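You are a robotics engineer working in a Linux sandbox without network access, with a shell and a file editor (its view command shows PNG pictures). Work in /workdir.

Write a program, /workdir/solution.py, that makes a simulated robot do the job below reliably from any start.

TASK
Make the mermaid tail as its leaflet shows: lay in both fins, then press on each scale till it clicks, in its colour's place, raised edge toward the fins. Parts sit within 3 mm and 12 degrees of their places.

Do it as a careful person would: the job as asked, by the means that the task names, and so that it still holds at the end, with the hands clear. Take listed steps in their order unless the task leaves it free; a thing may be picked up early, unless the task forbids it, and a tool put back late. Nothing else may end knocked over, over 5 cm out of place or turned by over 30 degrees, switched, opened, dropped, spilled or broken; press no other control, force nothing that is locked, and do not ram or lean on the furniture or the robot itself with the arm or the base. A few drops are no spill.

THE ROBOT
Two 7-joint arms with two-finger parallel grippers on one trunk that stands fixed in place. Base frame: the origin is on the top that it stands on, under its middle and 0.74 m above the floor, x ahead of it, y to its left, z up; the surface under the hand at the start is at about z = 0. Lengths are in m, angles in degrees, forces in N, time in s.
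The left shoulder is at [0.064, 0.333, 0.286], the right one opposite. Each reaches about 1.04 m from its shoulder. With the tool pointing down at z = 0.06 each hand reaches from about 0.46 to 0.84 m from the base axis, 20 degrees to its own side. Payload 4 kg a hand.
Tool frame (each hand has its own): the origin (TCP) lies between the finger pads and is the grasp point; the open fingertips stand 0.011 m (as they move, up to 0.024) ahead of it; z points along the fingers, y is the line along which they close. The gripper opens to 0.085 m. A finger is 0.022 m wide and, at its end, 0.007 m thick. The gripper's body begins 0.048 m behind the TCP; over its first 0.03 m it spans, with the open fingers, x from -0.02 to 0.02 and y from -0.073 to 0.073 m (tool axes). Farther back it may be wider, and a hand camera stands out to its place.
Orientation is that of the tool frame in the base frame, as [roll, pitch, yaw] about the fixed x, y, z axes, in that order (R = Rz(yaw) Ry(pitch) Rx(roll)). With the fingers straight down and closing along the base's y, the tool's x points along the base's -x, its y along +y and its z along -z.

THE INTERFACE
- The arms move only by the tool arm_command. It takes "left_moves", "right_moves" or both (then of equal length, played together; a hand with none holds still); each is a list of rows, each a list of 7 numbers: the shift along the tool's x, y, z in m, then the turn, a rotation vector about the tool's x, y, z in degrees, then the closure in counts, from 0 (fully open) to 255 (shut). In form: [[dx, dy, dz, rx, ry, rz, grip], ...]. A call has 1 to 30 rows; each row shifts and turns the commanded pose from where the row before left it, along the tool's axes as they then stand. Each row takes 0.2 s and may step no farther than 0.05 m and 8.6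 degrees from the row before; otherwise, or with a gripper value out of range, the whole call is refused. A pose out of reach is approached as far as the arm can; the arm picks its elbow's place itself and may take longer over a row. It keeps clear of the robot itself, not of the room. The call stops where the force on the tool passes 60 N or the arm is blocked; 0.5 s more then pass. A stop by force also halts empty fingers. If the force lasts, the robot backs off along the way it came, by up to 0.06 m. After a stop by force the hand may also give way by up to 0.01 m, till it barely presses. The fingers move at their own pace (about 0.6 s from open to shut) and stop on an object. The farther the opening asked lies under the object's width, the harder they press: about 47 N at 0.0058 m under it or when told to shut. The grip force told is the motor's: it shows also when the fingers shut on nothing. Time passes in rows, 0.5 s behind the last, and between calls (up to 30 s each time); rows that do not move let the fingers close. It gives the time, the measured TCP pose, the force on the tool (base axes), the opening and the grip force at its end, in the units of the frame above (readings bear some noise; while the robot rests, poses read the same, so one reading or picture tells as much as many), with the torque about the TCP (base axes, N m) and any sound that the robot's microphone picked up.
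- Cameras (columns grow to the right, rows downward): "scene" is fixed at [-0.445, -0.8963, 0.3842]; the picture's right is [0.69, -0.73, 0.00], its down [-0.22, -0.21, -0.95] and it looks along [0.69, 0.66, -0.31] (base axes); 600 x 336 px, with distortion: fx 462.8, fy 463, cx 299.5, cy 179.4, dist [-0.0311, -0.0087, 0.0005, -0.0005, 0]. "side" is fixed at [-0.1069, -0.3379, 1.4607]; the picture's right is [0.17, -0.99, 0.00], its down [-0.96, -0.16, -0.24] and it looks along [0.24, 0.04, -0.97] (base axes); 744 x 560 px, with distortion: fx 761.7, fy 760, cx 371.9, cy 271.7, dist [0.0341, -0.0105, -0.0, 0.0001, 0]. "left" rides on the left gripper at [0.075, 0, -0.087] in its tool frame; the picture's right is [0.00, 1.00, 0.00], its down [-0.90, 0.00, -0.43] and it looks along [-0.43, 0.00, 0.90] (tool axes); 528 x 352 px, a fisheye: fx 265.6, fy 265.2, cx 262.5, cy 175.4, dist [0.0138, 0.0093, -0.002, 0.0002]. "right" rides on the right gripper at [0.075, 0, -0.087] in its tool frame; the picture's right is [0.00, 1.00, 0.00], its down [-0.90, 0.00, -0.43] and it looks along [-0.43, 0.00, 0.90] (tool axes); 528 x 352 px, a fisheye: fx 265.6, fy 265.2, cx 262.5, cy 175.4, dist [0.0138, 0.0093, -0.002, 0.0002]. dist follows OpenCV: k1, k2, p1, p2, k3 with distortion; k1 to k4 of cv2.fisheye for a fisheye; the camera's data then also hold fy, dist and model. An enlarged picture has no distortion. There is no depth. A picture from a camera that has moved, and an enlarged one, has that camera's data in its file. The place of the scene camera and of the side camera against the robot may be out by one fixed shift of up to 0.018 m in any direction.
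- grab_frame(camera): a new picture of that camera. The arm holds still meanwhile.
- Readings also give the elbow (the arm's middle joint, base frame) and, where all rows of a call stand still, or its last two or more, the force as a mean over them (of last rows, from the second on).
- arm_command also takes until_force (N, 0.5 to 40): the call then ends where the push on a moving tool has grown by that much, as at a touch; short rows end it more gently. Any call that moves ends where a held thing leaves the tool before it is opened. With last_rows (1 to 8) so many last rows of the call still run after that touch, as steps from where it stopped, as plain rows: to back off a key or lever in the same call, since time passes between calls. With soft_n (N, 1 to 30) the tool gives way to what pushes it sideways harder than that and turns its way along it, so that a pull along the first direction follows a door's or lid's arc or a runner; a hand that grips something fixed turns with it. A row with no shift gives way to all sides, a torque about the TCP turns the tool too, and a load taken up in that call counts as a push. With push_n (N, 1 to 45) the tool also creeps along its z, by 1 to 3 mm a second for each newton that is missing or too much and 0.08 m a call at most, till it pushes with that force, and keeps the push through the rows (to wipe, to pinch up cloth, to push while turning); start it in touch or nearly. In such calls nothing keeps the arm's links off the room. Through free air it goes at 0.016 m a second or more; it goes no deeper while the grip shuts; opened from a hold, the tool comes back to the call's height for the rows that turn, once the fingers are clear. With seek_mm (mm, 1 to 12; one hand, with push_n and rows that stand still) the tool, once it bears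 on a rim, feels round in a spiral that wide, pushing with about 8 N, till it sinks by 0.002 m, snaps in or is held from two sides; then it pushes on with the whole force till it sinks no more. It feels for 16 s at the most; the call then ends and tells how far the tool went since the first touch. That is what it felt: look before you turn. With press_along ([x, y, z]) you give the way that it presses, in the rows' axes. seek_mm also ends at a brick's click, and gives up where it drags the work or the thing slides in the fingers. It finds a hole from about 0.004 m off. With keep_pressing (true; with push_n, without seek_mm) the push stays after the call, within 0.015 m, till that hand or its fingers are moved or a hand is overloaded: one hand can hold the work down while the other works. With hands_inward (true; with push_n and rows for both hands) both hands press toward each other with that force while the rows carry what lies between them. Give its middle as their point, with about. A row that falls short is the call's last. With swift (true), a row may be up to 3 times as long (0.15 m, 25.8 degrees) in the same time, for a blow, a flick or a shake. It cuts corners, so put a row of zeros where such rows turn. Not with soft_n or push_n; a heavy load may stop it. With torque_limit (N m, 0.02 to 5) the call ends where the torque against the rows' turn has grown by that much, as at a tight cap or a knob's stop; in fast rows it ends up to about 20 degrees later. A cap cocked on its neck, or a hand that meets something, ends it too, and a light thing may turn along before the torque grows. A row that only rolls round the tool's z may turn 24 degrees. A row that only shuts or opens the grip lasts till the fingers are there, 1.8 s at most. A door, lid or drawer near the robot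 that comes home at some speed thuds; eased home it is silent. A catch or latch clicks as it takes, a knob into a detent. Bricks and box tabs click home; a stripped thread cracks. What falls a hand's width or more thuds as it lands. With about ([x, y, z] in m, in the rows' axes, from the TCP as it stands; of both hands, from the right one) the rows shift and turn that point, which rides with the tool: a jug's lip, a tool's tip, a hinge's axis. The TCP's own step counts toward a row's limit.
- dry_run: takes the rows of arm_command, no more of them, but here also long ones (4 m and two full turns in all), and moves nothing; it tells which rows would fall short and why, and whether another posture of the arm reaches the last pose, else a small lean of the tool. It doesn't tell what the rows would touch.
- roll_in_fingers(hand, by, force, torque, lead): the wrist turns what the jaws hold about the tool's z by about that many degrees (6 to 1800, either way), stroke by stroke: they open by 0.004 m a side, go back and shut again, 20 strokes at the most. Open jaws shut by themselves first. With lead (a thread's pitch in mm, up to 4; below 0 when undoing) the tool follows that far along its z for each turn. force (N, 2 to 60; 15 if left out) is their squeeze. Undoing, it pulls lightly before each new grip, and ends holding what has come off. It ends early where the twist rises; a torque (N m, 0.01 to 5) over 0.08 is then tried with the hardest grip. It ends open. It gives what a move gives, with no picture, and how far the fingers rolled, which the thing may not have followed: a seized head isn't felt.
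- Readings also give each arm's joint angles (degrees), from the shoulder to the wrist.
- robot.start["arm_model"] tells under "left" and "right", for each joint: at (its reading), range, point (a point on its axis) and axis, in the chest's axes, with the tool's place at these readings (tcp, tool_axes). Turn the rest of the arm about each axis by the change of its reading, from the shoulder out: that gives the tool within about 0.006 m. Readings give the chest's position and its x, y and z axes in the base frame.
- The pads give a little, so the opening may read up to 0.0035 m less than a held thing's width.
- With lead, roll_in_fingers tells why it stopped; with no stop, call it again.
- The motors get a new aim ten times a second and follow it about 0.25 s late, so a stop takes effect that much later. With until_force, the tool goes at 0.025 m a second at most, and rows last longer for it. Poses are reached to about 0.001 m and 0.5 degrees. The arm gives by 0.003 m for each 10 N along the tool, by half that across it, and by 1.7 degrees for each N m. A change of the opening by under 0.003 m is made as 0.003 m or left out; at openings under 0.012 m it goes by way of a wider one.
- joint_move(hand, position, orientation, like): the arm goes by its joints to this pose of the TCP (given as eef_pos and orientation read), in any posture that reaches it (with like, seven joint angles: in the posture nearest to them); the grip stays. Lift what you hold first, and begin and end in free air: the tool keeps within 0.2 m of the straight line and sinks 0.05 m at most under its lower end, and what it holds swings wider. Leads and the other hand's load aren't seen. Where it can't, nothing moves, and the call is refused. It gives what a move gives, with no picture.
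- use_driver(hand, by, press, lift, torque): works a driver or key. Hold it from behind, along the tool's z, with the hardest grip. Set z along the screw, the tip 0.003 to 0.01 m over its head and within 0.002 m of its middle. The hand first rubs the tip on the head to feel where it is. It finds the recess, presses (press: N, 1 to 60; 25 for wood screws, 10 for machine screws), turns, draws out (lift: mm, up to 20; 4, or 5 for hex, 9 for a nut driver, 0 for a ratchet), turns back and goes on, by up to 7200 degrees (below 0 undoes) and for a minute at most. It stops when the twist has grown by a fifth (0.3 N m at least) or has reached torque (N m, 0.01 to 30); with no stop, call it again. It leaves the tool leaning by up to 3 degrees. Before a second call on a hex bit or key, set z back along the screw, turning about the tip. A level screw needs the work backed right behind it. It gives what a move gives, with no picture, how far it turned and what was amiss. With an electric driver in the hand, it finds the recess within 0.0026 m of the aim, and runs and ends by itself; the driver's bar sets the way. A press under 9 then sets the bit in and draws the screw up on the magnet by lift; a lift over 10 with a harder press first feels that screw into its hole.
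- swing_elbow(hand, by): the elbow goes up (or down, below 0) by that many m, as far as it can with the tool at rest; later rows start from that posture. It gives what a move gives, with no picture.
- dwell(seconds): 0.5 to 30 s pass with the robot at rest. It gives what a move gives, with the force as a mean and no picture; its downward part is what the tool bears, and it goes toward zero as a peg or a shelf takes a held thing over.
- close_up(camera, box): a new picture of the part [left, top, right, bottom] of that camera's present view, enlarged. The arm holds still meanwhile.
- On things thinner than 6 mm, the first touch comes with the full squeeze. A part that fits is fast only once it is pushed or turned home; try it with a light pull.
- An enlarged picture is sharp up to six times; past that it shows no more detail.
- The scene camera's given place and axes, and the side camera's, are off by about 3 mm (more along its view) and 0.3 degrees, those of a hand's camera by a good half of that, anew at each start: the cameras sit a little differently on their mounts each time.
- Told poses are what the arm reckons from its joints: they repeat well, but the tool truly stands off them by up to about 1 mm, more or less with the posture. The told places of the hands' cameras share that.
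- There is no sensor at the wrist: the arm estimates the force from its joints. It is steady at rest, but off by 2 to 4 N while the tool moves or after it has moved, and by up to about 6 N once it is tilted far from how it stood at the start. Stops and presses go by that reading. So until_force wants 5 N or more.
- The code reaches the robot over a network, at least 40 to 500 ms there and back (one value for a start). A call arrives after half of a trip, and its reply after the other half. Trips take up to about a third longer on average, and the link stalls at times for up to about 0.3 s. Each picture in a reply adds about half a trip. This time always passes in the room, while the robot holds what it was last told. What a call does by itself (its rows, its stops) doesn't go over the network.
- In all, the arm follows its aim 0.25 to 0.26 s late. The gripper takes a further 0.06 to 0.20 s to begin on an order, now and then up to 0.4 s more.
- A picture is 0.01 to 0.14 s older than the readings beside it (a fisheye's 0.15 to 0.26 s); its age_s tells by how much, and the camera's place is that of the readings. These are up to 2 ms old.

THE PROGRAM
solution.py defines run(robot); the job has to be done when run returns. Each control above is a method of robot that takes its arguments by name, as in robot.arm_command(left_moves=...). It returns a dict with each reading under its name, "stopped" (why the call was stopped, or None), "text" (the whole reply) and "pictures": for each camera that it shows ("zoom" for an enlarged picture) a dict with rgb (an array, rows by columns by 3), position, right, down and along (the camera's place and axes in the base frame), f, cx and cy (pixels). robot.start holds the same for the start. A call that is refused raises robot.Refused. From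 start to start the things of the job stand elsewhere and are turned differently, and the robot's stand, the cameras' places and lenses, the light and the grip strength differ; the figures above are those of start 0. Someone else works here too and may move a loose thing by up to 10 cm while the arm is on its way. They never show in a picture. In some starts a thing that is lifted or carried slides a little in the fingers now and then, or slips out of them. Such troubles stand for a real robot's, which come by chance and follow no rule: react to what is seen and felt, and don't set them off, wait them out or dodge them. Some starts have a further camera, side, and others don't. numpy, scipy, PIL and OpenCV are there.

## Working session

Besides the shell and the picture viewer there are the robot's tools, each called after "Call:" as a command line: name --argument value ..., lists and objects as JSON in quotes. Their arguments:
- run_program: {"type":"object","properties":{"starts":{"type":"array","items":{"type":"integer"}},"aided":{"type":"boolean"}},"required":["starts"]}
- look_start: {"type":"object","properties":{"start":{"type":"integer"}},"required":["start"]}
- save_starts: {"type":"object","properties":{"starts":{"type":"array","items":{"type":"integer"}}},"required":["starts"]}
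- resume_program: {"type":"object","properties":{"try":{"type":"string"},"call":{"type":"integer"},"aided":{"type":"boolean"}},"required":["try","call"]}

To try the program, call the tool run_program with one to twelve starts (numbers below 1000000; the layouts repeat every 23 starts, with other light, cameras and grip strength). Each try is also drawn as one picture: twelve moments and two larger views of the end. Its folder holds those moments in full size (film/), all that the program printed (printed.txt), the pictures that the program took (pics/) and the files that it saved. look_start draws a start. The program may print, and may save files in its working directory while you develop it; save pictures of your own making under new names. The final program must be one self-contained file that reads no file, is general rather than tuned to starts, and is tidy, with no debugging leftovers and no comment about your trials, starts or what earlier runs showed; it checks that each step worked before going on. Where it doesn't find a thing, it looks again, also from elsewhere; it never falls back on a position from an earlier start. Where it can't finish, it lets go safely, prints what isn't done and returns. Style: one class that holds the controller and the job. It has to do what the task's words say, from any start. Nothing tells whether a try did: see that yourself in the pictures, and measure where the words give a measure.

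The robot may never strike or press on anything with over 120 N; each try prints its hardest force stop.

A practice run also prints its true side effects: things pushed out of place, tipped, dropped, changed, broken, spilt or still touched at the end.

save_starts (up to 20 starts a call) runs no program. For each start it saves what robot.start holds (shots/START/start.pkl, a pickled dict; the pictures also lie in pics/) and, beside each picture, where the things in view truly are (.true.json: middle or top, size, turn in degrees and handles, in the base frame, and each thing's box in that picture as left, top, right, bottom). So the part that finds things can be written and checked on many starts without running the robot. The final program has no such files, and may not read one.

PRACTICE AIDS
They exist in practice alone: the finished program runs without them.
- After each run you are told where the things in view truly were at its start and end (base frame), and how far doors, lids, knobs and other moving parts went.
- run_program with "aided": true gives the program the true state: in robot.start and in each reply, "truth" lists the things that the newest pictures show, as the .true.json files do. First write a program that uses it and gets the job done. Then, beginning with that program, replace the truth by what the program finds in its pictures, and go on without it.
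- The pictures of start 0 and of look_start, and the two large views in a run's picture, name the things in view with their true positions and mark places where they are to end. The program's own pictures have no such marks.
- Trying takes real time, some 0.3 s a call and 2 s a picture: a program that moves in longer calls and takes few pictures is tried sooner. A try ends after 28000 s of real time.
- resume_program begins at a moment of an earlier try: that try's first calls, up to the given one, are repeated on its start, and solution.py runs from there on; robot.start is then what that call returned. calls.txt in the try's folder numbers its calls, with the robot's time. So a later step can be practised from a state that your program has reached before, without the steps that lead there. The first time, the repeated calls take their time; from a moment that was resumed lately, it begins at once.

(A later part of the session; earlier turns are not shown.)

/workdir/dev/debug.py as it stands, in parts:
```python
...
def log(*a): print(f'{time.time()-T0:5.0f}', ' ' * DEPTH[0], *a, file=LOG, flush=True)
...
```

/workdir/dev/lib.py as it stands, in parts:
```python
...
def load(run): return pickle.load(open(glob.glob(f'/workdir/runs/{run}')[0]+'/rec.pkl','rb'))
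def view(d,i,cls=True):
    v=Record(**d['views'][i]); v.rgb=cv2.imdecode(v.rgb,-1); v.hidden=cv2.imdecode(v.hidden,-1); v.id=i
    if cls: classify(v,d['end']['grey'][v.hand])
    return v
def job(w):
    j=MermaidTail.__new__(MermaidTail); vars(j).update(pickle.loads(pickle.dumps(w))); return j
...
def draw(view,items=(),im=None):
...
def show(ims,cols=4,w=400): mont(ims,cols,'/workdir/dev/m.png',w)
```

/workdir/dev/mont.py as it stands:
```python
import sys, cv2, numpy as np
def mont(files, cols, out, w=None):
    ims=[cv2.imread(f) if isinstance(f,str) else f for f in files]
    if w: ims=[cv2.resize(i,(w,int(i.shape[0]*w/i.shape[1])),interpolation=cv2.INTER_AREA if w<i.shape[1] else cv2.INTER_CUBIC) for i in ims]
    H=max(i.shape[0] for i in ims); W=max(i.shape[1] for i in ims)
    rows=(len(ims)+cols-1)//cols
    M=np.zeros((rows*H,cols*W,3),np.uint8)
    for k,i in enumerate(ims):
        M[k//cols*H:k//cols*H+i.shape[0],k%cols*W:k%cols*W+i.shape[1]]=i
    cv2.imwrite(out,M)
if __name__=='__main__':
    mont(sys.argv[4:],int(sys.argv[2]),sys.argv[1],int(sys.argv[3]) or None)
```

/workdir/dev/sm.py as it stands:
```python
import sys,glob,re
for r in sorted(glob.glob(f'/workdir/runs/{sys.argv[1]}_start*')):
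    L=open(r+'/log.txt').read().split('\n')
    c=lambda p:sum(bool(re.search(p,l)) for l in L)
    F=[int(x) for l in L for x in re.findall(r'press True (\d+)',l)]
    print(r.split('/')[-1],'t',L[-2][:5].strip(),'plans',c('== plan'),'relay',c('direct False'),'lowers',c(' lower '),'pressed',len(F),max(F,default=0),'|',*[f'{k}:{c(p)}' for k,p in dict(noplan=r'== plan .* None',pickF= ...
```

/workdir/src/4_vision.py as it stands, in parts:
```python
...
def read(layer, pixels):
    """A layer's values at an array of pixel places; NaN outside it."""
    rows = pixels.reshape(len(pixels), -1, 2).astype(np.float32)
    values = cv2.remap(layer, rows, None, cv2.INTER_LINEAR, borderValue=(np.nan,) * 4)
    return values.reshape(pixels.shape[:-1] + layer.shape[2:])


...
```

Call:
run_program --starts '[0,6,18,20,7,8,9,10,11,12,13,14]'

```text
start 0: the program ran to its end; ended at 2312 s after 1143 calls; force stops 0; side effects: none; picture: runs/020_start0/film.png
truly, at the start (base frame, m): tail form middle [0.305, -0.205, 0.01], turned -90.0 degrees; tail fin middle [0.533, 0.116, 0.005], turned 21.0 degrees; tail fin middle [0.47, -0.252, 0.005], turned 57.0 degrees; purple tail scale middle [0.46, -0.207, 0.011], turned 140.0 degrees; pink tail scale middle [0.208, -0.693, 0.01], turned 170.0 degrees; pink tail scale middle [0.246, 0.167, 0.022], turned -89.0 degrees; purple tail scale middle [0.162, 0.144, 0.01], turned 172.0 degrees; pink tail scale middle [0.275, -0.567, 0.022], turned 159.0 degrees; white tail scale middle [0.141, -0.604, 0.01], turned 99.0 degrees; pink tail scale middle [0.353, -0.686, 0.01], turned 60.0 degrees; purple tail scale middle [0.132, -0.408, 0.01], turned -59.0 degrees; pink tail scale middle [0.403, -0.003, 0.01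], turned 106.0 degrees; pink tail scale middle [0.133, 0.053, 0.01], turned -168.0 degrees; purple tail scale middle [0.439, -0.609, 0.01], turned 57.0 degrees; white tail scale middle [0.189, -0.535, 0.01], turned 5.0 degrees; pink tail scale middle [0.161, -0.112, 0.01], turned -73.0 degrees
truly, at the end (base frame, m): tail form middle [0.305, -0.205, 0.01], turned -90.0 degrees; tail fin middle [0.255, -0.31, 0.019], turned -132.0 degrees; tail fin middle [0.356, -0.31, 0.019], turned -48.0 degrees; purple tail scale middle [0.235, -0.142, 0.024], turned -90.0 degrees; pink tail scale middle [0.282, -0.142, 0.024], turned -91.0 degrees; pink tail scale middle [0.282, -0.074, 0.024], turned -91.0 degrees; purple tail scale middle [0.235, -0.074, 0.024], turned -91.0 degrees; pink tail scale middle [0.305, -0.176, 0.024], turned -90.0 degrees; white tail scale middle [0.258, -0.176, 0.024], turned -90.0 degrees; pink tail scale middle [0.352, -0.108, 0.024], turned -90.0 degrees; purple tail scale middle [0.376, -0.074, 0.024], turned -90.0 degrees; pink tail scale middle [0.329, -0.074, 0.024], turned -89.0 degrees; pink tail scale middle [0.329, -0.142, 0.024], turned -90.0 degrees; purple tail scale middle [0.305, -0.244, 0.024], turned -90.0 degrees; white tail scale middle [0.305, -0.108, 0.024], turned -90.0 degrees; pink tail scale middle [0.258, -0.108, 0.024], turned -90.0 degrees
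laid 19 2136s real

start 6: the program ran to its end; ended at 1944 s after 997 calls; force stops 0; side effects: none; picture: runs/020_start6/film.png
truly, at the start (base frame, m): tail form middle [0.287, 0.167, 0.01], turned -88.0 degrees; tail fin middle [0.585, 0.396, 0.005], turned -19.0 degrees; tail fin middle [0.488, -0.01, 0.005], turned -105.0 degrees; purple tail scale middle [0.454, 0.181, 0.01], turned -66.0 degrees; pink tail scale middle [0.168, -0.096, 0.01], turned -80.0 degrees; pink tail scale middle [0.585, 0.444, 0.01], turned -136.0 degrees; purple tail scale middle [0.4, 0.582, 0.012], turned 158.0 degrees; pink tail scale middle [0.241, -0.06, 0.012], turned 147.0 degrees; white tail scale middle [0.152, -0.166, 0.01], turned 92.0 degrees; pink tail scale middle [0.446, -0.297, 0.01], turned 155.0 degrees; purple tail scale middle [0.503, -0.114, 0.01], turned -175.0 degrees; pink tail scale middle [0.264, 0.625, 0.01], turned 59.0 degrees; pink tail scale middle [0.454, 0.322, 0.01], turned -53.0 degrees; purple tail scale middle [0.436, -0.201, 0.01], turned -162.0 degrees; white tail scale middle [0.141, -0.261, 0.01], turned 114.0 degrees; pink tail scale middle [0.387, 0.498, 0.022], turned -54.0 degrees
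truly, at the end (base frame, m): tail form middle [0.287, 0.167, 0.01], turned -88.0 degrees; tail fin middle [0.241, 0.059, 0.019], turned -130.0 degrees; tail fin middle [0.342, 0.063, 0.019], turned -46.0 degrees; purple tail scale middle [0.214, 0.227, 0.024], turned -88.0 degrees; pink tail scale middle [0.286, 0.196, 0.024], turned -88.0 degrees; pink tail scale middle [0.236, 0.262, 0.024], turned -88.0 degrees; purple tail scale middle [0.288, 0.128, 0.024], turned -87.0 degrees; pink tail scale middle [0.305, 0.298, 0.024], turned -88.0 degrees; white tail scale middle [0.239, 0.194, 0.024], turned -88.0 degrees; pink tail scale middle [0.261, 0.229, 0.024], turned -89.0 degrees; purple tail scale middle [0.211, 0.295, 0.024], turned -88.0 degrees; pink tail scale middle [0.258, 0.297, 0.024], turned -88.0 degrees; pink tail scale middle [0.33, 0.265, 0.024], turned -88.0 degrees; purple tail scale middle [0.355, 0.232, 0.024], turned -88.0 degrees; white tail scale middle [0.283, 0.264, 0.024], turned -89.0 degrees; pink tail scale middle [0.308, 0.23, 0.024], turned -89.0 degrees
laid 19 1935s real

start 18: the program ran to its end; ended at 1792 s after 867 calls; force stops 0; side effects: none; picture: runs/020_start18/film.png
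truly, at the start (base frame, m): tail form middle [0.206, 0.093, 0.01], turned -95.0 degrees; tail fin middle [0.472, 0.243, 0.005], turned -111.0 degrees; tail fin middle [0.417, 0.057, 0.005], turned 132.0 degrees; purple tail scale middle [0.328, 0.568, 0.01], turned 66.0 degrees; pink tail scale middle [0.384, -0.368, 0.01], turned -122.0 degrees; pink tail scale middle [0.447, 0.101, 0.01], turned -13.0 degrees; purple tail scale middle [0.472, 0.372, 0.01], turned 126.0 degrees; pink tail scale middle [0.188, -0.378, 0.01], turned -113.0 degrees; white tail scale middle [0.296, -0.258, 0.022], turned 13.0 degrees; pink tail scale middle [0.46, -0.13, 0.01], turned -109.0 degrees; purple tail scale middle [0.139, -0.246, 0.01], turned -149.0 degrees; pink tail scale middle [0.396, 0.241, 0.01], turned -70.0 degrees; pink tail scale middle [0.161, 0.433, 0.01], turned -18.0 degrees; purple tail scale middle [0.169, -0.154, 0.01], turned 97.0 degrees; white tail scale middle [0.294, -0.369, 0.01], turned 136.0 degrees; pink tail scale middle [0.248, 0.554, 0.01], turned 9.0 degrees
truly, at the end (base frame, m): tail form middle [0.206, 0.093, 0.01], turned -95.0 degrees; tail fin middle [0.247, -0.017, 0.019], turned -53.0 degrees; tail fin middle [0.148, -0.008, 0.019], turned -137.0 degrees; purple tail scale middle [0.288, 0.217, 0.024], turned -95.0 degrees; pink tail scale middle [0.241, 0.221, 0.024], turned -95.0 degrees; pink tail scale middle [0.209, 0.122, 0.024], turned -95.0 degrees; purple tail scale middle [0.142, 0.162, 0.024], turned -96.0 degrees; pink tail scale middle [0.168, 0.194, 0.024], turned -101.0 degrees; white tail scale middle [0.256, 0.118, 0.024], turned -95.0 degrees; pink tail scale middle [0.189, 0.158, 0.024], turned -95.0 degrees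; purple tail scale middle [0.148, 0.23, 0.024], turned -96.0 degrees; pink tail scale middle [0.235, 0.154, 0.024], turned -95.0 degrees; pink tail scale middle [0.195, 0.225, 0.024], turned -95.0 degrees; purple tail scale middle [0.282, 0.149, 0.024], turned -94.0 degrees; white tail scale middle [0.229, 0.086, 0.024], turned -95.0 degrees; pink tail scale middle [0.262, 0.185, 0.024], turned -95.0 degrees
laid 19 1770s real

start 20: the program ran to its end; ended at 1805 s after 953 calls; force stops 0; side effects: none; picture: runs/020_start20/film.png
truly, at the start (base frame, m): tail form middle [0.234, -0.084, 0.01], turned 84.0 degrees; tail fin middle [0.453, -0.026, 0.005], turned 151.0 degrees; tail fin middle [0.466, -0.373, 0.005], turned 86.0 degrees; purple tail scale middle [0.251, 0.355, 0.01], turned -173.0 degrees; pink tail scale middle [0.49, -0.453, 0.01], turned -134.0 degrees; pink tail scale middle [0.436, -0.092, 0.01], turned -151.0 degrees; purple tail scale middle [0.389, 0.158, 0.022], turned 148.0 degrees; pink tail scale middle [0.235, -0.463, 0.022], turned 52.0 degrees; white tail scale middle [0.429, -0.359, 0.01], turned -35.0 degrees; pink tail scale middle [0.132, -0.509, 0.01], turned 69.0 degrees; purple tail scale middle [0.389, -0.461, 0.022], turned 56.0 degrees; pink tail scale middle [0.25, 0.229, 0.022], turned -67.0 degrees; pink tail scale middle [0.346, 0.372, 0.01], turned 65.0 degrees; purple tail scale middle [0.214, -0.346, 0.022], turned -113.0 degrees; white tail scale middle [0.272, -0.552, 0.012], turned -85.0 degrees; pink tail scale middle [0.473, 0.115, 0.01], turned 6.0 degrees
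truly, at the end (base frame, m): tail form middle [0.234, -0.084, 0.01], turned 84.0 degrees; tail fin middle [0.196, 0.026, 0.019], turned 125.0 degrees; tail fin middle [0.294, 0.016, 0.019], turned 41.0 degrees; purple tail scale middle [0.297, -0.154, 0.024], turned 84.0 degrees; pink tail scale middle [0.27, -0.185, 0.024], turned 84.0 degrees; pink tail scale middle [0.231, -0.113, 0.024], turned 84.0 degrees; purple tail scale middle [0.157, -0.139, 0.024], turned 83.0 degrees; pink tail scale middle [0.196, -0.211, 0.024], turned 84.0 degrees; white tail scale middle [0.211, -0.076, 0.024], turned 83.0 degrees; pink tail scale middle [0.176, -0.175, 0.024], turned 84.0 degrees; purple tail scale middle [0.149, -0.206, 0.024], turned 85.0 degrees; pink tail scale middle [0.243, -0.217, 0.024], turned 84.0 degrees; pink tail scale middle [0.203, -0.144, 0.024], turned 84.0 degrees; purple tail scale middle [0.238, -0.045, 0.024], turned 84.0 degrees; white tail scale middle [0.223, -0.18, 0.024], turned 84.0 degrees; pink tail scale middle [0.25, -0.149, 0.024], turned 84.0 degrees
laid 19 1798s real

start 7: the program ran to its end; ended at 3115 s after 1396 calls; force stops 0; side effects: none; picture: runs/020_start7/film.png
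truly, at the start (base frame, m): tail form middle [0.305, -0.005, 0.01], turned -90.0 degrees; tail fin middle [0.467, 0.137, 0.005], turned -69.0 degrees; tail fin middle [0.459, -0.171, 0.005], turned -91.0 degrees; purple tail scale middle [0.476, 0.283, 0.01], turned 122.0 degrees; pink tail scale middle [0.366, -0.474, 0.01], turned -2.0 degrees; pink tail scale middle [0.405, 0.393, 0.022], turned 159.0 degrees; purple tail scale middle [0.19, 0.223, 0.011], turned 76.0 degrees; pink tail scale middle [0.165, -0.099, 0.01], turned 177.0 degrees; white tail scale middle [0.239, -0.224, 0.022], turned -138.0 degrees; pink tail scale middle [0.193, -0.436, 0.01], turned 107.0 degrees; purple tail scale middle [0.49, -0.171, 0.011], turned -14.0 degrees; pink tail scale middle [0.344, 0.32, 0.022], turned 24.0 degrees; pink tail scale middle [0.161, 0.346, 0.01], turned -78.0 degrees; purple tail scale middle [0.358, -0.226, 0.022], turned 65.0 degrees; white tail scale middle [0.487, -0.275, 0.01], turned 38.0 degrees; pink tail scale middle [0.469, -0.018, 0.01], turned 54.0 degrees
truly, at the end (base frame, m): tail form middle [0.304, -0.005, 0.01], turned -90.0 degrees; tail fin middle [0.353, -0.109, 0.019], turned -48.0 degrees; tail fin middle [0.254, -0.11, 0.019], turned -132.0 degrees; purple tail scale middle [0.467, 0.29, 0.012], turned 112.0 degrees; pink tail scale middle [0.327, 0.058, 0.024], turned -90.0 degrees; pink tail scale middle [0.444, 0.387, 0.01], turned 154.0 degrees; purple tail scale middle [0.304, -0.044, 0.024], turned -91.0 degrees; pink tail scale middle [0.28, 0.058, 0.024], turned -90.0 degrees; white tail scale middle [0.28, -0.01, 0.024], turned -91.0 degrees; pink tail scale middle [0.193, -0.436, 0.01], turned 107.0 degrees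; purple tail scale middle [0.374, 0.058, 0.024], turned -90.0 degrees; pink tail scale middle [0.256, 0.092, 0.024], turned -90.0 degrees; pink tail scale middle [0.161, 0.346, 0.01], turned -78.0 degrees; purple tail scale middle [0.358, -0.207, 0.022], turned 16.0 degrees; white tail scale middle [0.257, 0.024, 0.024], turned -90.0 degrees; pink tail scale middle [0.304, 0.024, 0.024], turned -90.0 degrees
Stopped: the white scale 2 of row 5 could not be put in. Not done: white scale 2 of row 5, pink scale 3 of row
laid 13 2900s real

start 8: the program ran to its end; ended at 1837 s after 1047 calls; force stops 0; side effects: none; picture: runs/020_start8/film.png
truly, at the start (base frame, m): tail form middle [0.314, -0.013, 0.01], turned -89.0 degrees; tail fin middle [0.483, 0.126, 0.005], turned -95.0 degrees; tail fin middle [0.476, -0.053, 0.005], turned -97.0 degrees; purple tail scale middle [0.449, 0.231, 0.01], turned 28.0 degrees; pink tail scale middle [0.486, -0.396, 0.01], turned 162.0 degrees; pink tail scale middle [0.241, 0.29, 0.022], turned 20.0 degrees; purple tail scale middle [0.156, 0.318, 0.012], turned 159.0 degrees; pink tail scale middle [0.145, -0.252, 0.01], turned 50.0 degrees; white tail scale middle [0.152, -0.181, 0.01], turned -7.0 degrees; pink tail scale middle [0.215, -0.465, 0.01], turned 101.0 degrees; purple tail scale middle [0.394, -0.385, 0.022], turned 165.0 degrees; pink tail scale middle [0.323, 0.322, 0.022], turned 137.0 degrees; pink tail scale middle [0.452, 0.367, 0.01], turned 27.0 degrees; purple tail scale middle [0.439, -0.259, 0.01], turned -137.0 degrees; white tail scale middle [0.221, -0.334, 0.022], turned 169.0 degrees; pink tail scale middle [0.484, 0.083, 0.019], turned -166.0 degrees
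truly, at the end (base frame, m): tail form middle [0.315, -0.014, 0.01], turned -89.0 degrees; tail fin middle [0.366, -0.118, 0.019], turned -47.0 degrees; tail fin middle [0.267, -0.119, 0.019], turned -131.0 degrees; purple tail scale middle [0.449, 0.231, 0.01], turned 28.0 degrees; pink tail scale middle [0.486, -0.396, 0.01], turned 162.0 degrees; pink tail scale middle [0.241, 0.29, 0.022], turned 20.0 degrees; purple tail scale middle [0.156, 0.318, 0.012], turned 159.0 degrees; pink tail scale middle [0.145, -0.252, 0.01], turned 50.0 degrees; white tail scale middle [0.339, -0.018, 0.024], turned -90.0 degrees; pink tail scale middle [0.215, -0.465, 0.01], turned 101.0 degrees; purple tail scale middle [0.316, -0.053, 0.024], turned -90.0 degrees; pink tail scale middle [0.323, 0.322, 0.022], turned 137.0 degrees; pink tail scale middle [0.452, 0.367, 0.01], turned 27.0 degrees; purple tail scale middle [0.439, -0.259, 0.01], turned -137.0 degrees; white tail scale middle [0.221, -0.334, 0.022], turned 169.0 degrees; pink tail scale middle [0.316, 0.016, 0.025], turned -89.0 degrees
Stopped: the pink scale 2 of row 3 could not be put in. Not done: pink scale 2 of row 3, white scale 3 of row 
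laid 6 1971s real

start 9: the program ran to its end; ended at 2083 s after 1041 calls; force stops 0; side effects: none; picture: runs/020_start9/film.png
truly, at the start (base frame, m): tail form middle [0.265, -0.026, 0.01], turned -93.0 degrees; tail fin middle [0.465, 0.13, 0.005], turned -90.0 degrees; tail fin middle [0.483, -0.443, 0.005], turned 71.0 degrees; purple tail scale middle [0.428, 0.137, 0.012], turned 164.0 degrees; pink tail scale middle [0.466, -0.402, 0.011], turned 140.0 degrees; pink tail scale middle [0.453, -0.036, 0.01], turned -106.0 degrees; purple tail scale middle [0.453, 0.216, 0.01], turned 152.0 degrees; pink tail scale middle [0.187, -0.411, 0.011], turned 79.0 degrees; white tail scale middle [0.419, -0.294, 0.01], turned -162.0 degrees; pink tail scale middle [0.391, -0.49, 0.01], turned -175.0 degrees; purple tail scale middle [0.28, -0.461, 0.01], turned -79.0 degrees; pink tail scale middle [0.157, 0.196, 0.01], turned 25.0 degrees; pink tail scale middle [0.381, 0.446, 0.01], turned 127.0 degrees; purple tail scale middle [0.471, -0.156, 0.01], turned -159.0 degrees; white tail scale middle [0.17, -0.313, 0.01], turned 137.0 degrees; pink tail scale middle [0.206, 0.389, 0.022], turned 133.0 degrees
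truly, at the end (base frame, m): tail form middle [0.265, -0.026, 0.01], turned -93.0 degrees; tail fin middle [0.309, -0.134, 0.019], turned -51.0 degrees; tail fin middle [0.209, -0.128, 0.019], turned -135.0 degrees; purple tail scale middle [0.199, 0.041, 0.024], turned -93.0 degrees; pink tail scale middle [0.246, 0.038, 0.024], turned -94.0 degrees; pink tail scale middle [0.25, 0.106, 0.024], turned -94.0 degrees; purple tail scale middle [0.263, -0.065, 0.024], turned -93.0 degrees; pink tail scale middle [0.224, 0.073, 0.024], turned -93.0 degrees; white tail scale middle [0.314, 0.0, 0.024], turned -94.0 degrees; pink tail scale middle [0.293, 0.035, 0.024], turned -94.0 degrees; purple tail scale middle [0.343, 0.1, 0.024], turned -94.0 degrees; pink tail scale middle [0.296, 0.103, 0.024], turned -94.0 degrees; pink tail scale middle [0.318, 0.068, 0.024], turned -94.0 degrees; purple tail scale middle [0.34, 0.033, 0.024], turned -94.0 degrees; white tail scale middle [0.271, 0.071, 0.024], turned -94.0 degrees; pink tail scale middle [0.267, 0.003, 0.024], turned -94.0 degrees
laid 19 2069s real

start 10: the program ran to its end; ended at 2111 s after 990 calls; force stops 0; side effects: none; picture: runs/020_start10/film.png
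truly, at the start (base frame, m): tail form middle [0.305, -0.005, 0.01], turned -90.0 degrees; tail fin middle [0.495, 0.089, 0.005], turned -115.0 degrees; tail fin middle [0.506, -0.04, 0.005], turned 85.0 degrees; purple tail scale middle [0.356, 0.337, 0.022], turned 131.0 degrees; pink tail scale middle [0.32, -0.5, 0.01], turned 136.0 degrees; pink tail scale middle [0.5, 0.289, 0.01], turned -161.0 degrees; purple tail scale middle [0.156, 0.247, 0.01], turned -88.0 degrees; pink tail scale middle [0.49, -0.102, 0.01], turned 47.0 degrees; white tail scale middle [0.452, -0.315, 0.01], turned -125.0 degrees; pink tail scale middle [0.185, -0.399, 0.012], turned 101.0 degrees; purple tail scale middle [0.461, -0.232, 0.01], turned -128.0 degrees; pink tail scale middle [0.397, 0.439, 0.012], turned 155.0 degrees; pink tail scale middle [0.149, 0.319, 0.01], turned -63.0 degrees; purple tail scale middle [0.153, -0.248, 0.01], turned 21.0 degrees; white tail scale middle [0.309, -0.207, 0.011], turned -176.0 degrees; pink tail scale middle [0.333, 0.213, 0.022], turned -132.0 degrees
truly, at the end (base frame, m): tail form middle [0.305, -0.005, 0.01], turned -90.0 degrees; tail fin middle [0.355, -0.11, 0.019], turned -48.0 degrees; tail fin middle [0.255, -0.11, 0.019], turned -132.0 degrees; purple tail scale middle [0.376, 0.058, 0.024], turned -90.0 degrees; pink tail scale middle [0.282, 0.058, 0.024], turned -91.0 degrees; pink tail scale middle [0.352, 0.092, 0.024], turned -91.0 degrees; purple tail scale middle [0.156, 0.247, 0.01], turned -88.0 degrees; pink tail scale middle [0.305, 0.024, 0.024], turned -90.0 degrees; white tail scale middle [0.258, 0.024, 0.024], turned -91.0 degrees; pink tail scale middle [0.185, -0.399, 0.012], turned 101.0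 degrees; purple tail scale middle [0.305, -0.044, 0.024], turned -91.0 degrees; pink tail scale middle [0.329, 0.058, 0.024], turned -90.0 degrees; pink tail scale middle [0.282, 0.126, 0.024], turned -90.0 degrees; purple tail scale middle [0.235, 0.126, 0.024], turned -91.0 degrees; white tail scale middle [0.282, -0.01, 0.024], turned -90.0 degrees; pink tail scale middle [0.258, 0.092, 0.024], turned -91.0 degrees
Stopped: the pink scale 3 of row 6 could not be put in. Not done: pink scale 3 of row 6, purple scale 4 of row
laid 17 1995s real

start 11: the program ran to its end; ended at 1931 s after 978 calls; force stops 0; side effects: none; picture: runs/020_start11/film.png
truly, at the start (base frame, m): tail form middle [0.305, -0.205, 0.01], turned -90.0 degrees; tail fin middle [0.533, 0.099, 0.005], turned 57.0 degrees; tail fin middle [0.466, -0.188, 0.005], turned -102.0 degrees; purple tail scale middle [0.131, 0.169, 0.01], turned 109.0 degrees; pink tail scale middle [0.484, -0.508, 0.01], turned 161.0 degrees; pink tail scale middle [0.245, 0.263, 0.011], turned 180.0 degrees; purple tail scale middle [0.384, 0.272, 0.01], turned 161.0 degrees; pink tail scale middle [0.129, -0.602, 0.01], turned -48.0 degrees; white tail scale middle [0.337, -0.685, 0.01], turned 65.0 degrees; pink tail scale middle [0.158, -0.313, 0.01], turned -3.0 degrees; purple tail scale middle [0.336, -0.424, 0.022], turned -170.0 degrees; pink tail scale middle [0.16, 0.043, 0.01], turned -142.0 degrees; pink tail scale middle [0.366, 0.191, 0.022], turned -132.0 degrees; purple tail scale middle [0.139, -0.401, 0.01], turned -3.0 degrees; white tail scale middle [0.478, -0.59, 0.01], turned 68.0 degrees; pink tail scale middle [0.164, -0.221, 0.01], turned 72.0 degrees
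truly, at the end (base frame, m): tail form middle [0.305, -0.205, 0.01], turned -90.0 degrees; tail fin middle [0.255, -0.311, 0.019], turned -132.0 degrees; tail fin middle [0.355, -0.31, 0.019], turned -48.0 degrees; purple tail scale middle [0.235, -0.142, 0.024], turned -90.0 degrees; pink tail scale middle [0.305, -0.176, 0.024], turned -90.0 degrees; pink tail scale middle [0.329, -0.074, 0.024], turned -90.0 degrees; purple tail scale middle [0.305, -0.244, 0.024], turned -90.0 degrees; pink tail scale middle [0.329, -0.142, 0.024], turned -91.0 degrees; white tail scale middle [0.281, -0.21, 0.024], turned -90.0 degrees; pink tail scale middle [0.282, -0.074, 0.024], turned -91.0 degrees; purple tail scale middle [0.376, -0.142, 0.024], turned -91.0 degrees; pink tail scale middle [0.282, -0.142, 0.024], turned -90.0 degrees; pink tail scale middle [0.258, -0.108, 0.024], turned -91.0 degrees; purple tail scale middle [0.376, -0.074, 0.024], turned -91.0 degrees; white tail scale middle [0.328, -0.21, 0.024], turned -90.0 degrees; pink tail scale middle [0.352, -0.108, 0.024], turned -90.0 degrees
laid 19 1878s real

start 12: the program ran to its end; ended at 1842 s after 948 calls; force stops 0; side effects: none; picture: runs/020_start12/film.png
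truly, at the start (base frame, m): tail form middle [0.307, -0.177, 0.01], turned -91.0 degrees; tail fin middle [0.464, -0.153, 0.005], turned -95.0 degrees; tail fin middle [0.459, -0.3, 0.005], turned 99.0 degrees; purple tail scale middle [0.312, 0.259, 0.01], turned 58.0 degrees; pink tail scale middle [0.213, -0.485, 0.022], turned -106.0 degrees; pink tail scale middle [0.388, 0.214, 0.022], turned 35.0 degrees; purple tail scale middle [0.149, -0.02, 0.01], turned -51.0 degrees; pink tail scale middle [0.508, -0.486, 0.01], turned -98.0 degrees; white tail scale middle [0.154, -0.327, 0.01], turned -30.0 degrees; pink tail scale middle [0.393, -0.532, 0.01], turned 142.0 degrees; purple tail scale middle [0.484, -0.267, 0.011], turned 105.0 degrees; pink tail scale middle [0.215, 0.067, 0.022], turned -154.0 degrees; pink tail scale middle [0.139, 0.205, 0.01], turned 13.0 degrees; purple tail scale middle [0.208, -0.684, 0.01], turned 50.0 degrees; white tail scale middle [0.494, -0.411, 0.01], turned 79.0 degrees; pink tail scale middle [0.394, 0.072, 0.022], turned 58.0 degrees
truly, at the end (base frame, m): tail form middle [0.307, -0.177, 0.01], turned -91.0 degrees; tail fin middle [0.255, -0.282, 0.019], turned -133.0 degrees; tail fin middle [0.355, -0.283, 0.019], turned -49.0 degrees; purple tail scale middle [0.238, -0.045, 0.024], turned -91.0 degrees; pink tail scale middle [0.285, -0.045, 0.024], turned -91.0 degrees; pink tail scale middle [0.284, -0.113, 0.024], turned -91.0 degrees; purple tail scale middle [0.379, -0.047, 0.024], turned -91.0 degrees; pink tail scale middle [0.261, -0.079, 0.024], turned -91.0 degrees; white tail scale middle [0.308, -0.08, 0.024], turned -91.0 degrees; pink tail scale middle [0.331, -0.114, 0.024], turned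 -91.0 degrees; purple tail scale middle [0.378, -0.115, 0.024], turned -92.0 degrees; pink tail scale middle [0.307, -0.148, 0.024], turned -91.0 degrees; pink tail scale middle [0.355, -0.08, 0.024], turned -91.0 degrees; purple tail scale middle [0.237, -0.113, 0.024], turned -91.0 degrees; white tail scale middle [0.33, -0.182, 0.024], turned -91.0 degrees; pink tail scale middle [0.332, -0.046, 0.024], turned -91.0 degrees
laid 19 1772s real

start 13: the program ran to its end; ended at 3056 s after 1431 calls; force stops 0; side effects: none; picture: runs/020_start13/film.png
truly, at the start (base frame, m): tail form middle [0.305, -0.005, 0.01], turned -90.0 degrees; tail fin middle [0.502, 0.075, 0.005], turned -96.0 degrees; tail fin middle [0.582, -0.225, 0.005], turned -110.0 degrees; purple tail scale middle [0.531, 0.032, 0.01], turned -85.0 degrees; pink tail scale middle [0.27, -0.387, 0.022], turned -90.0 degrees; pink tail scale middle [0.134, 0.205, 0.01], turned -37.0 degrees; purple tail scale middle [0.372, 0.326, 0.022], turned 147.0 degrees; pink tail scale middle [0.314, -0.455, 0.01], turned -63.0 degrees; white tail scale middle [0.389, -0.221, 0.022], turned -97.0 degrees; pink tail scale middle [0.456, -0.466, 0.01], turned -174.0 degrees; purple tail scale middle [0.383, -0.306, 0.022], turned -97.0 degrees; pink tail scale middle [0.375, 0.436, 0.012], turned 51.0 degrees; pink tail scale middle [0.231, 0.482, 0.01], turned 150.0 degrees; purple tail scale middle [0.473, -0.064, 0.01], turned -65.0 degrees; white tail scale middle [0.154, -0.172, 0.01], turned 153.0 degrees; pink tail scale middle [0.415, 0.205, 0.016], turned -69.0 degrees
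truly, at the end (base frame, m): tail form middle [0.305, -0.005, 0.01], turned -90.0 degrees; tail fin middle [0.356, -0.11, 0.019], turned -48.0 degrees; tail fin middle [0.255, -0.109, 0.019], turned -132.0 degrees; purple tail scale middle [0.235, 0.058, 0.024], turned -91.0 degrees; pink tail scale middle [0.305, 0.024, 0.024], turned -90.0 degrees; pink tail scale middle [0.258, 0.092, 0.024], turned -90.0 degrees; purple tail scale middle [0.376, 0.058, 0.024], turned -91.0 degrees; pink tail scale middle [0.282, 0.126, 0.024], turned -91.0 degrees; white tail scale middle [0.258, 0.024, 0.024], turned -90.0 degrees; pink tail scale middle [0.282, 0.058, 0.024], turned -91.0 degrees; purple tail scale middle [0.235, 0.126, 0.024], turned -91.0 degrees; pink tail scale middle [0.329, 0.126, 0.024], turned -91.0 degrees; pink tail scale middle [0.329, 0.058, 0.024], turned -90.0 degrees; purple tail scale middle [0.305, -0.044, 0.024], turned -90.0 degrees; white tail scale middle [0.329, -0.01, 0.024], turned -90.0 degrees; pink tail scale middle [0.352, 0.092, 0.024], turned -91.0 degrees
laid 19 2800s real

start 14: the program ran to its end; ended at 2130 s after 1055 calls; force stops 0; side effects: none; picture: runs/020_start14/film.png
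truly, at the start (base frame, m): tail form middle [0.259, 0.102, 0.01], turned -91.0 degrees; tail fin middle [0.48, 0.258, 0.005], turned -83.0 degrees; tail fin middle [0.44, 0.052, 0.005], turned -69.0 degrees; purple tail scale middle [0.387, 0.396, 0.022], turned -155.0 degrees; pink tail scale middle [0.461, -0.224, 0.01], turned 159.0 degrees; pink tail scale middle [0.47, 0.26, 0.02], turned 113.0 degrees; purple tail scale middle [0.357, 0.307, 0.011], turned -160.0 degrees; pink tail scale middle [0.278, -0.313, 0.022], turned -32.0 degrees; white tail scale middle [0.297, -0.386, 0.01], turned 172.0 degrees; pink tail scale middle [0.133, -0.242, 0.01], turned -142.0 degrees; purple tail scale middle [0.447, 0.037, 0.02], turned 110.0 degrees; pink tail scale middle [0.465, 0.487, 0.01], turned -127.0 degrees; pink tail scale middle [0.248, 0.586, 0.01], turned -29.0 degrees; purple tail scale middle [0.187, -0.136, 0.011], turned 63.0 degrees; white tail scale middle [0.459, -0.332, 0.01], turned -108.0 degrees; pink tail scale middle [0.421, 0.134, 0.01], turned -27.0 degrees
truly, at the end (base frame, m): tail form middle [0.259, 0.102, 0.01], turned -91.0 degrees; tail fin middle [0.208, -0.003, 0.019], turned -133.0 degrees; tail fin middle [0.307, -0.005, 0.019], turned -49.0 degrees; purple tail scale middle [0.192, 0.234, 0.024], turned -92.0 degrees; pink tail scale middle [0.284, 0.164, 0.024], turned -92.0 degrees; pink tail scale middle [0.26, 0.131, 0.024], turned -91.0 degrees; purple tail scale middle [0.19, 0.166, 0.024], turned -92.0 degrees; pink tail scale middle [0.214, 0.2, 0.024], turned -92.0 degrees; white tail scale middle [0.236, 0.097, 0.024], turned -92.0 degrees; pink tail scale middle [0.286, 0.232, 0.024], turned -93.0 degrees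; purple tail scale middle [0.258, 0.063, 0.024], turned -92.0 degrees; pink tail scale middle [0.308, 0.198, 0.024], turned -92.0 degrees; pink tail scale middle [0.239, 0.233, 0.024], turned -92.0 degrees; purple tail scale middle [0.331, 0.163, 0.024], turned -93.0 degrees; white tail scale middle [0.213, 0.132, 0.024], turned -91.0 degrees; pink tail scale middle [0.237, 0.165, 0.024], turned -92.0 degrees
laid 19 2061s real
```

```bash
cd /workdir; python3 dev/sm.py 020; cat > dev/lg.sh <<'EOF'
#!/bin/bash
# lg.sh run from-pattern nlines
grep -v -E 'heard: snap|form [0-9]+ True|pick True|REFUSED' /workdir/runs/$1/log.txt | cut -c7-${4:-190} | sed 's/ scale//; s/ of row /r/; s/\.0 y/ y/g; s/ t0\.0//g; s/direct //; s/closing /c/; s/  */ /g' | grep -A${3:-20} -m1 -E "$2"
EOF
chmod +x dev/lg.sh; dev/lg.sh 020_start8 'plan [0-9]+ call [0-9]+ pink 2r3' 28
```

```text
020_start0 t 2130 plans 32 relay 6 lowers 29 pressed 17 40 | noplan:1 pickF:6 odd:1
020_start10 t 1993 plans 26 relay 5 lowers 28 pressed 15 41 | noplan:4 refused:1 odd:2
020_start11 t 1873 plans 27 relay 5 lowers 24 pressed 17 43 | pickF:2 holdF:1 travF:1 left:1 search:1 odd:1
020_start12 t 1766 plans 25 relay 5 lowers 25 pressed 17 38 | pickF:1 odd:1
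020_start13 t 2795 plans 48 relay 14 lowers 37 pressed 17 35 | noplan:1 pickF:13 travF:6 left:2 search:1 odd:1
020_start14 t 2056 plans 27 relay 6 lowers 27 pressed 17 40 | holdF:1 left:2 search:2 odd:1
020_start18 t 1766 plans 22 relay 2 lowers 21 pressed 17 42 | pickF:1 odd:1
020_start20 t 1792 plans 25 relay 5 lowers 24 pressed 17 38 | pickF:1 travF:1 odd:2
020_start6 t 1931 plans 26 relay 5 lowers 24 pressed 17 42 | pickF:2 refused:2 odd:1
020_start7 t 2897 plans 35 relay 5 lowers 63 pressed 11 43 | noplan:4 pickF:9 travF:1 refused:1 left:2 search:3 odd:1
020_start8 t 1966 plans 15 relay 4 lowers 12 pressed 4 35 | noplan:2 pickF:2 pressF:22 travF:2 left:3 search:3 heard:1 odd:1
020_start9 t 2063 plans 27 relay 6 lowers 25 pressed 17 43 | noplan:1 pickF:1 odd:2
 == plan 12 call 493 pink 2r3 left pink[459.9 -19.8 -5.1 y-59.8 t15.2]1.00 cost 105 True c0 lean 0 slant 4 0.9s
 stock 42 [120, 119] [460.6 -22.6 5.6] 0.4s pink[459.8 -20.9 -5.2 y-59.4 t15.3]0.98 missing 0
 hold 122 True [ 0.7 0.2 -0. ] [-0.3 -0. -0. ]
 lower 0.7 err [-0.1 0.4] F [-1.6 0.7 0.2]
 stock 43 [123, 124] [313.8 15. 25.1] 1.0s pink[312.8 16.0 14.5 y-88.7 t6.2]0.90 missing 0
 lies [-0.9 -1. 0.5] [-2.1 5.8 0.4]
 press FAILED 51 N
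 stock 44 [125, 126] [313.2 14.8 25.5] 0.8s pink[312.9 16.1 14.2 y-88.1 t6.6]0.91 missing 0
 press FAILED 52 N
 stock 45 [127, 128] [313.2 14.8 25.2] 0.7s pink[313.0 15.8 14.5 y-88.5 t6.2]0.91 missing 0
 press FAILED 54 N
 stock 46 [129, 130] [313.2 14.6 25.6] 0.9s pink[313.3 15.8 14.3 y-88.2 t6.4]0.92 missing 0
 press FAILED 52 N
 stock 47 [131, 132] [313.7 14.6 25.4] 0.8s pink[313.2 16.1 13.8 y-88.2 t6.8]0.92 missing 0
 press FAILED 52 N
 stock 48 [133, 134] [313.5 14.8 24.9] 0.9s pink[313.1 15.8 14 y-88.3 t6.3]0.91 missing 0
 press FAILED 51 N
 stock 49 [135, 136] [313.5 14.7 25. ] 1.2s pink[313.4 15.9 14.3 y-88.1 t6.0]0.92 missing 0
 press FAILED 52 N
 stock 50 [137, 138] [313.7 14.8 25.3] 1.0s pink[313.2 15.9 13.7 y-88.2 t6.7]0.91 missing 0
 press FAILED 51 N
 stock 51 [139, 140] [313.6 14.7 24.7] 0.9s pink[313.3 15.9 14.1 y-88.0 t6.2]0.94 missing 0
 press FAILED 53 N
 stock 52 [141, 142] [313.6 14.7 25.2] 1.1s pink[313.5 15.9 14 y-88.3 t6.5]0.90 missing 0
 press FAILED 53 N
 stock 53 [143, 144] [313.8 14.6 25.1] 0.8s pink[313.7 16.0 13.5 y-87.9 t6.6]0.90 missing 0
 press FAILED 51 N
 stock 54 [145, 146] [314. 14.8 24.5] 0.8s pink[313.8 16.1 14.2 y-87.9 t6.0]0.92 missing 0
 press FAILED 51 N
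```

```bash
cd /workdir && dev/lg.sh 020_start10 'plan [0-9]+ call [0-9]+ pink 3r6' 30; grep -h 'left the tool' runs/020*/log.txt | wc -l
```

```text
 == plan 22 call 858 pink 3r6 None 0.9s
 fixtures [177, 178, 179, 180, 181, 182, 183, 184] [304.8 -5.3 0 y-90.1] leaflet [561.0 44.0 0 y0.0] ['[306.1 314.5 0 y-0.0]', '[304.6 -324.7 0 y0.1]']
 stock 61 [185, 186] [156. 244. 16.] 0.4s purple[156.3 245.1 0 y-88.6]0.98 missing 1
 stock 62 [187, 188] [ 184. -396. 16.] 0.3s pink[190.0 -402.3 3.6 y100.2 t37.5]0.97 missing 0
 == plan 23 call 898 pink 3r6 None 0.6s
 fixtures [189, 190, 191, 192, 193, 194, 195, 196] [306.1 -4.8 0 y-90.0] leaflet [565.0 44.0 0 y0.0] ['[306.6 -324.3 0 y0.1]', '[307.0 314.7 0 y-0.0]']
 stock 63 [197, 198] [160. 244. 16.] 0.2s purple[156.4 245.4 0 y-88.7]0.99 missing 1
 stock 64 [199, 200] [ 184. -396. 16.] 0.3s pink[190.0 -402.2 3.4 y100.4 t37.5]0.96 missing 0
 stock 65 [201, 202] [ 612. -1000. 16.] 0.1s missing 0
 == plan 24 call 943 pink 3r6 None 0.4s
 fixtures [203, 204, 205, 206, 207, 208, 209, 210] [304.8 -5.1 0 y-90.1] leaflet [561.0 44.0 0 y0.0] ['[306.2 314.6 0 y-0.0]', '[304.9 -324.9 0 y0.1]']
 stock 66 [211, 212] [160. 244. 16.] 0.3s purple[156.5 245.3 0 y-88.7]0.98 missing 1
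 stock 67 [213, 214] [ 184. -396. 16.] 0.4s pink[189.7 -402.4 4 y100.4 t37.6]0.98 missing 0
 stock 68 [215, 216] [ 596. -972. 16.] 0.1s missing 0
 == plan 25 call 988 pink 3r6 None 0.6s
10
```

```bash
cd /workdir && grep -v -E 'heard: snap|form [0-9]+ True|pick True|REFUSED' runs/020_start8/log.txt | cut -c7-200 | sed 's/ scale//; s/ of row /r/; s/\.0 y/ y/g; s/ t0\.0//g; s/direct //; s/closing /c/; s/  */ /g' | grep -E -B4 -A4 'left the tool|heard' | head -50; python3 - <<'EOF'
exec(open('/workdir/dev/lib.py').read())
d=load('020_start8'); ims=[]
j=job(d['stock'][43]['world'])
for i in (119,120,122,124): ims.append(draw(view(d,i,False)))
d=load('020_start10'); j=job(d['end'])
for i in (187,188,199,200): ims.append(draw(view(d,i,False),j.loose))
show(ims,4,420)
EOF
```

```text
 stock 13 [42, 43] [ 232. -332. 16.] 0.2s missing 1
 stock 14 [44, 45] [148. 812. 16.] 0.1s missing 1
 == plan 0 call 143 fin 1 left pink[483.0 84.9 10 y-166.1 t8.8]0.97 cost 429 False c0 lean 8 slant 18 0.7s
 stock 15 [47, 46] [484.1 83.6 21. ] 0.8s pink[482.7 84.8 9.9 y-166.4 t8.9]0.97 fin[482.7 126.8 0 y-94.5]0.96 missing 1
 # 155 280.8 ['heard: thud', 'stopped (left hand): the held thing left the tool']
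 TRAVEL FAILED left [ 48.4 7.6 -0.1 111.5 0.3 60.9 -46. ] [ 48.3 44. 0. 81. -5. 39.2 -45.8]
 SEARCH NEAR [278.7 82.8 240.2]
 stock 16 [50, 51] [284. 68. 16.] 0.6s pink[282.1 60.4 11.4 y90.5 t25.2]0.96 missing 1
 stock 17 [52, 53] [ 228. -332. 16.] 0.1s missing 1
--
 stock 19 [56, 57] [482.7 126.8 0. ] 0.4s fin[496.7 73.8 0 y-90.6]0.94 missing 1
 pick FAILED 0.0573
 == plan 2 call 194 fin 1 right fin[496.7 73.8 0 y-90.6]0.94 cost 71 True c90 lean 0 slant 0 0.4s
 stock 20 [59, 58] [496.7 73.8 0. ] 1.0s fin[496.9 73.7 0 y-90.6]0.99 missing 1
 # 205 370.2 ['stopped (right hand): the held thing left the tool']
 TRAVEL FAILED right [38.5 36.4 -1.3 93.6 0.5 49.8 72.4] [ 36.2 25. 0. 116.9 -0. 38.1 96.8]
 SEARCH NEAR [438.8 -15.8 112.8]
 stock 21 [62, 63] [ 224. -332. 16.] 0.2s white[220.7 -334.6 12 y169.4]0.95 missing 1
 stock 22 [64, 65] [448. 28. 16.] 0.6s fin[442.7 24.9 0 y-150.1]0.90 fin[479.6 -56.6 0 y-104.4]0.88 missing 0
--
 stock 25 [73, 72] [ 470.4 -108.5 13.4] 0.6s white[474.9 -111.2 5.1 y153.6 t39.8]0.95 fin[478.9 -57.7 0 y-103.7]0.99 missing 0
 pick FAILED 0.0605
 == plan 5 call 259 fin 2 left white[474.9 -111.2 5.1 y153.6 t39.8]0.95 cost 512 False c-90 lean 26 slant 16 0.8s
 stock 26 [75, 74] [ 467.8 -111.9 13.6] 0.5s white[475.6 -110.7 4.8 y153.2 t39.3]0.98 fin[479.7 -57.0 0 y-103.2]0.99 missing 0
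 # 270 513.9 ['stopped in row 8 (left hand): the held thing left the tool']
 SEARCH NEAR [ 457.4 -136. 108. ]
 stock 27 [78, 79] [ 432. -120. 16.] 0.6s white[439.6 -116.1 3.1 y163.3 t33.5]0.98 fin[479.3 -55.7 0 y-102.7]0.95 missing 0
 == plan 6 call 284 fin 2 right fin[479.3 -55.7 0 y-102.7]0.95 cost 78 True c90 lean 0 slant 0 0.3s
 stock 28 [81, 80] [479.3 -55.7 0. ] 0.7s white[439.8 -116.4 2.9 y163.4 t32.8]0.98 fin[479.5 -54.6 0 y-103.1]0.96 missing 0
```

View /workdir/dev/m.png

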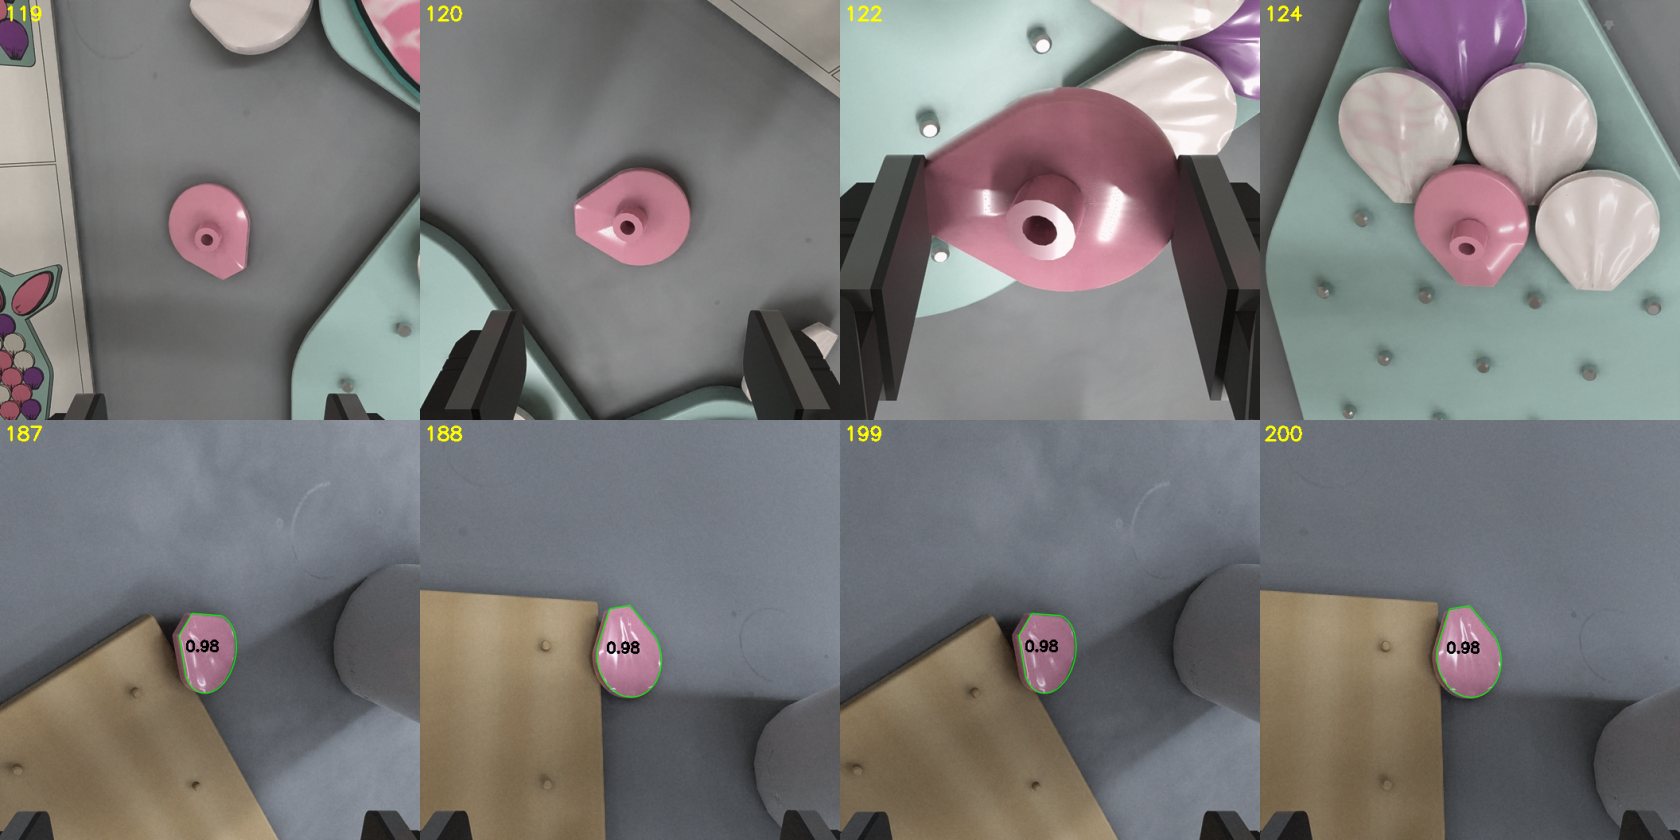

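```bash
cd /workdir && dev/lg.sh 020_start7 'plan [0-9]+ call [0-9]+ white 2r5' 200 150 | grep -v '^ lower' | head -75; echo; grep -c lower runs/020_start7/log.txt
```

```text
 == plan 31 call 1132 white 2r5 None 0.3s
 fixtures [234, 235, 236, 237, 238, 239, 240, 241] [303.7 -6.0 0 y-89.7] leaflet [533.0 7.9 0 y-1.0] ['[305.0 315.0 0 y0.1]
 stock 86 [242, 243] [444. 388. 16.] 0.3s pink[443.9 385.9 0 y154.9]0.99 missing 5
 stock 87 [244, 245] [468. 288. 16.] 0.2s purple[471.1 285.4 5 y111.5 t38.7]1.00 missing 4
 stock 88 [246, 247] [160. 344. 16.] 0.3s pink[161.2 345.1 0 y-78.5]0.92 missing 3
 stock 89 [248, 249] [ 192. -436. 16.] 0.4s pink[193.0 -435.7 0 y107.1]0.99 missing 2
 stock 90 [250, 251] [ 360. -208. 16.] 0.2s purple[357.2 -216.9 18.2 y14.7 t71.7]0.89 missing 1
 stock 91 [252, 253] [ 640. -392. 16.] 0.1s missing 1
 stock 92 [254, 255] [ 592. -440. 16.] 0.1s missing 1
 stock 93 [256, 257] [204. 824. 16.] 0.1s missing 1
 stock 94 [258, 259] [240. 800. 16.] 0.1s missing 1
 stock 95 [260, 261] [ 72. 812. 16.] 0.1s missing 1
 stock 96 [262, 263] [132. 788. 16.] 0.1s missing 1
 == plan 32 call 1227 white 2r5 None 0.3s
 fixtures [264, 265, 266, 267, 268, 269, 270, 271] [303.5 -5.3 -0 y-89.6] leaflet [537.0 11.9 0 y-1.0] ['[304.9 313.9 0 y0.0 t0.
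 stock 97 [272, 273] [ 192. -436. 16.] 0.3s pink[193.2 -435.6 0 y107.3]0.99 missing 5
 stock 98 [274, 275] [ 360. -208. 16.] 0.6s purple[357.4 -216.2 18.2 y16.2 t72.8]0.99 missing 4
 stock 99 [276, 277] [160. 344. 16.] 0.4s pink[161.1 345.0 0 y-78.5]1.00 missing 3
 stock 100 [278, 279] [464. 292. 16.] 0.3s purple[471.4 285.4 3.9 y111.8 t38.2]1.00 missing 2
 stock 101 [280, 281] [444. 388. 16.] 0.4s pink[443.8 385.9 0 y154.4]0.97 missing 1
 stock 102 [282, 283] [284. 824. 16.] 0.1s missing 1
 stock 103 [284, 285] [172. 816. 16.] 0.1s missing 1
 stock 104 [286, 287] [ 96. 840. 16.] 0.1s missing 1
 stock 105 [288, 289] [ 20. 792. 16.] 0.1s missing 1
 == plan 33 call 1307 white 2r5 None 0.3s
 fixtures [290, 291, 292, 293, 294, 295, 296, 297] [303.3 -5.0 0 y-89.7] leaflet [537.0 11.9 0 y-1.0] ['[304.4 314.8 0 y0.0
 stock 106 [298, 299] [ 192. -436. 16.] 0.4s pink[193.1 -435.4 0 y107.0]0.96 missing 5
 stock 107 [300, 301] [ 360. -208. 16.] 0.5s purple[357.4 -216.3 17.7 y17.7 t71.0]0.88 missing 4
 stock 108 [302, 303] [ 568. -924. 16.] 0.1s missing 4
 stock 109 [304, 305] [160. 344. 16.] 0.4s pink[161.2 344.9 0 y-78.5]1.00 missing 3
 stock 110 [306, 307] [468. 292. 16.] 0.3s purple[471.2 285.4 3.8 y111.9 t38.0]0.99 missing 2
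 stock 111 [308, 309] [444. 388. 16.] 0.4s pink[443.9 385.7 0 y154.1]0.92 missing 1
 stock 112 [310, 311] [236. 824. 16.] 0.1s missing 1
 stock 113 [312, 313] [108. 812. 16.] 0.1s missing 1
 stock 114 [314, 315] [ 20. 824. 16.] 0.1s missing 1
 stock 115 [316, 317] [ 68. 824. 16.] 0.1s missing 1
 == plan 34 call 1394 white 2r5 None 0.3s

63
```

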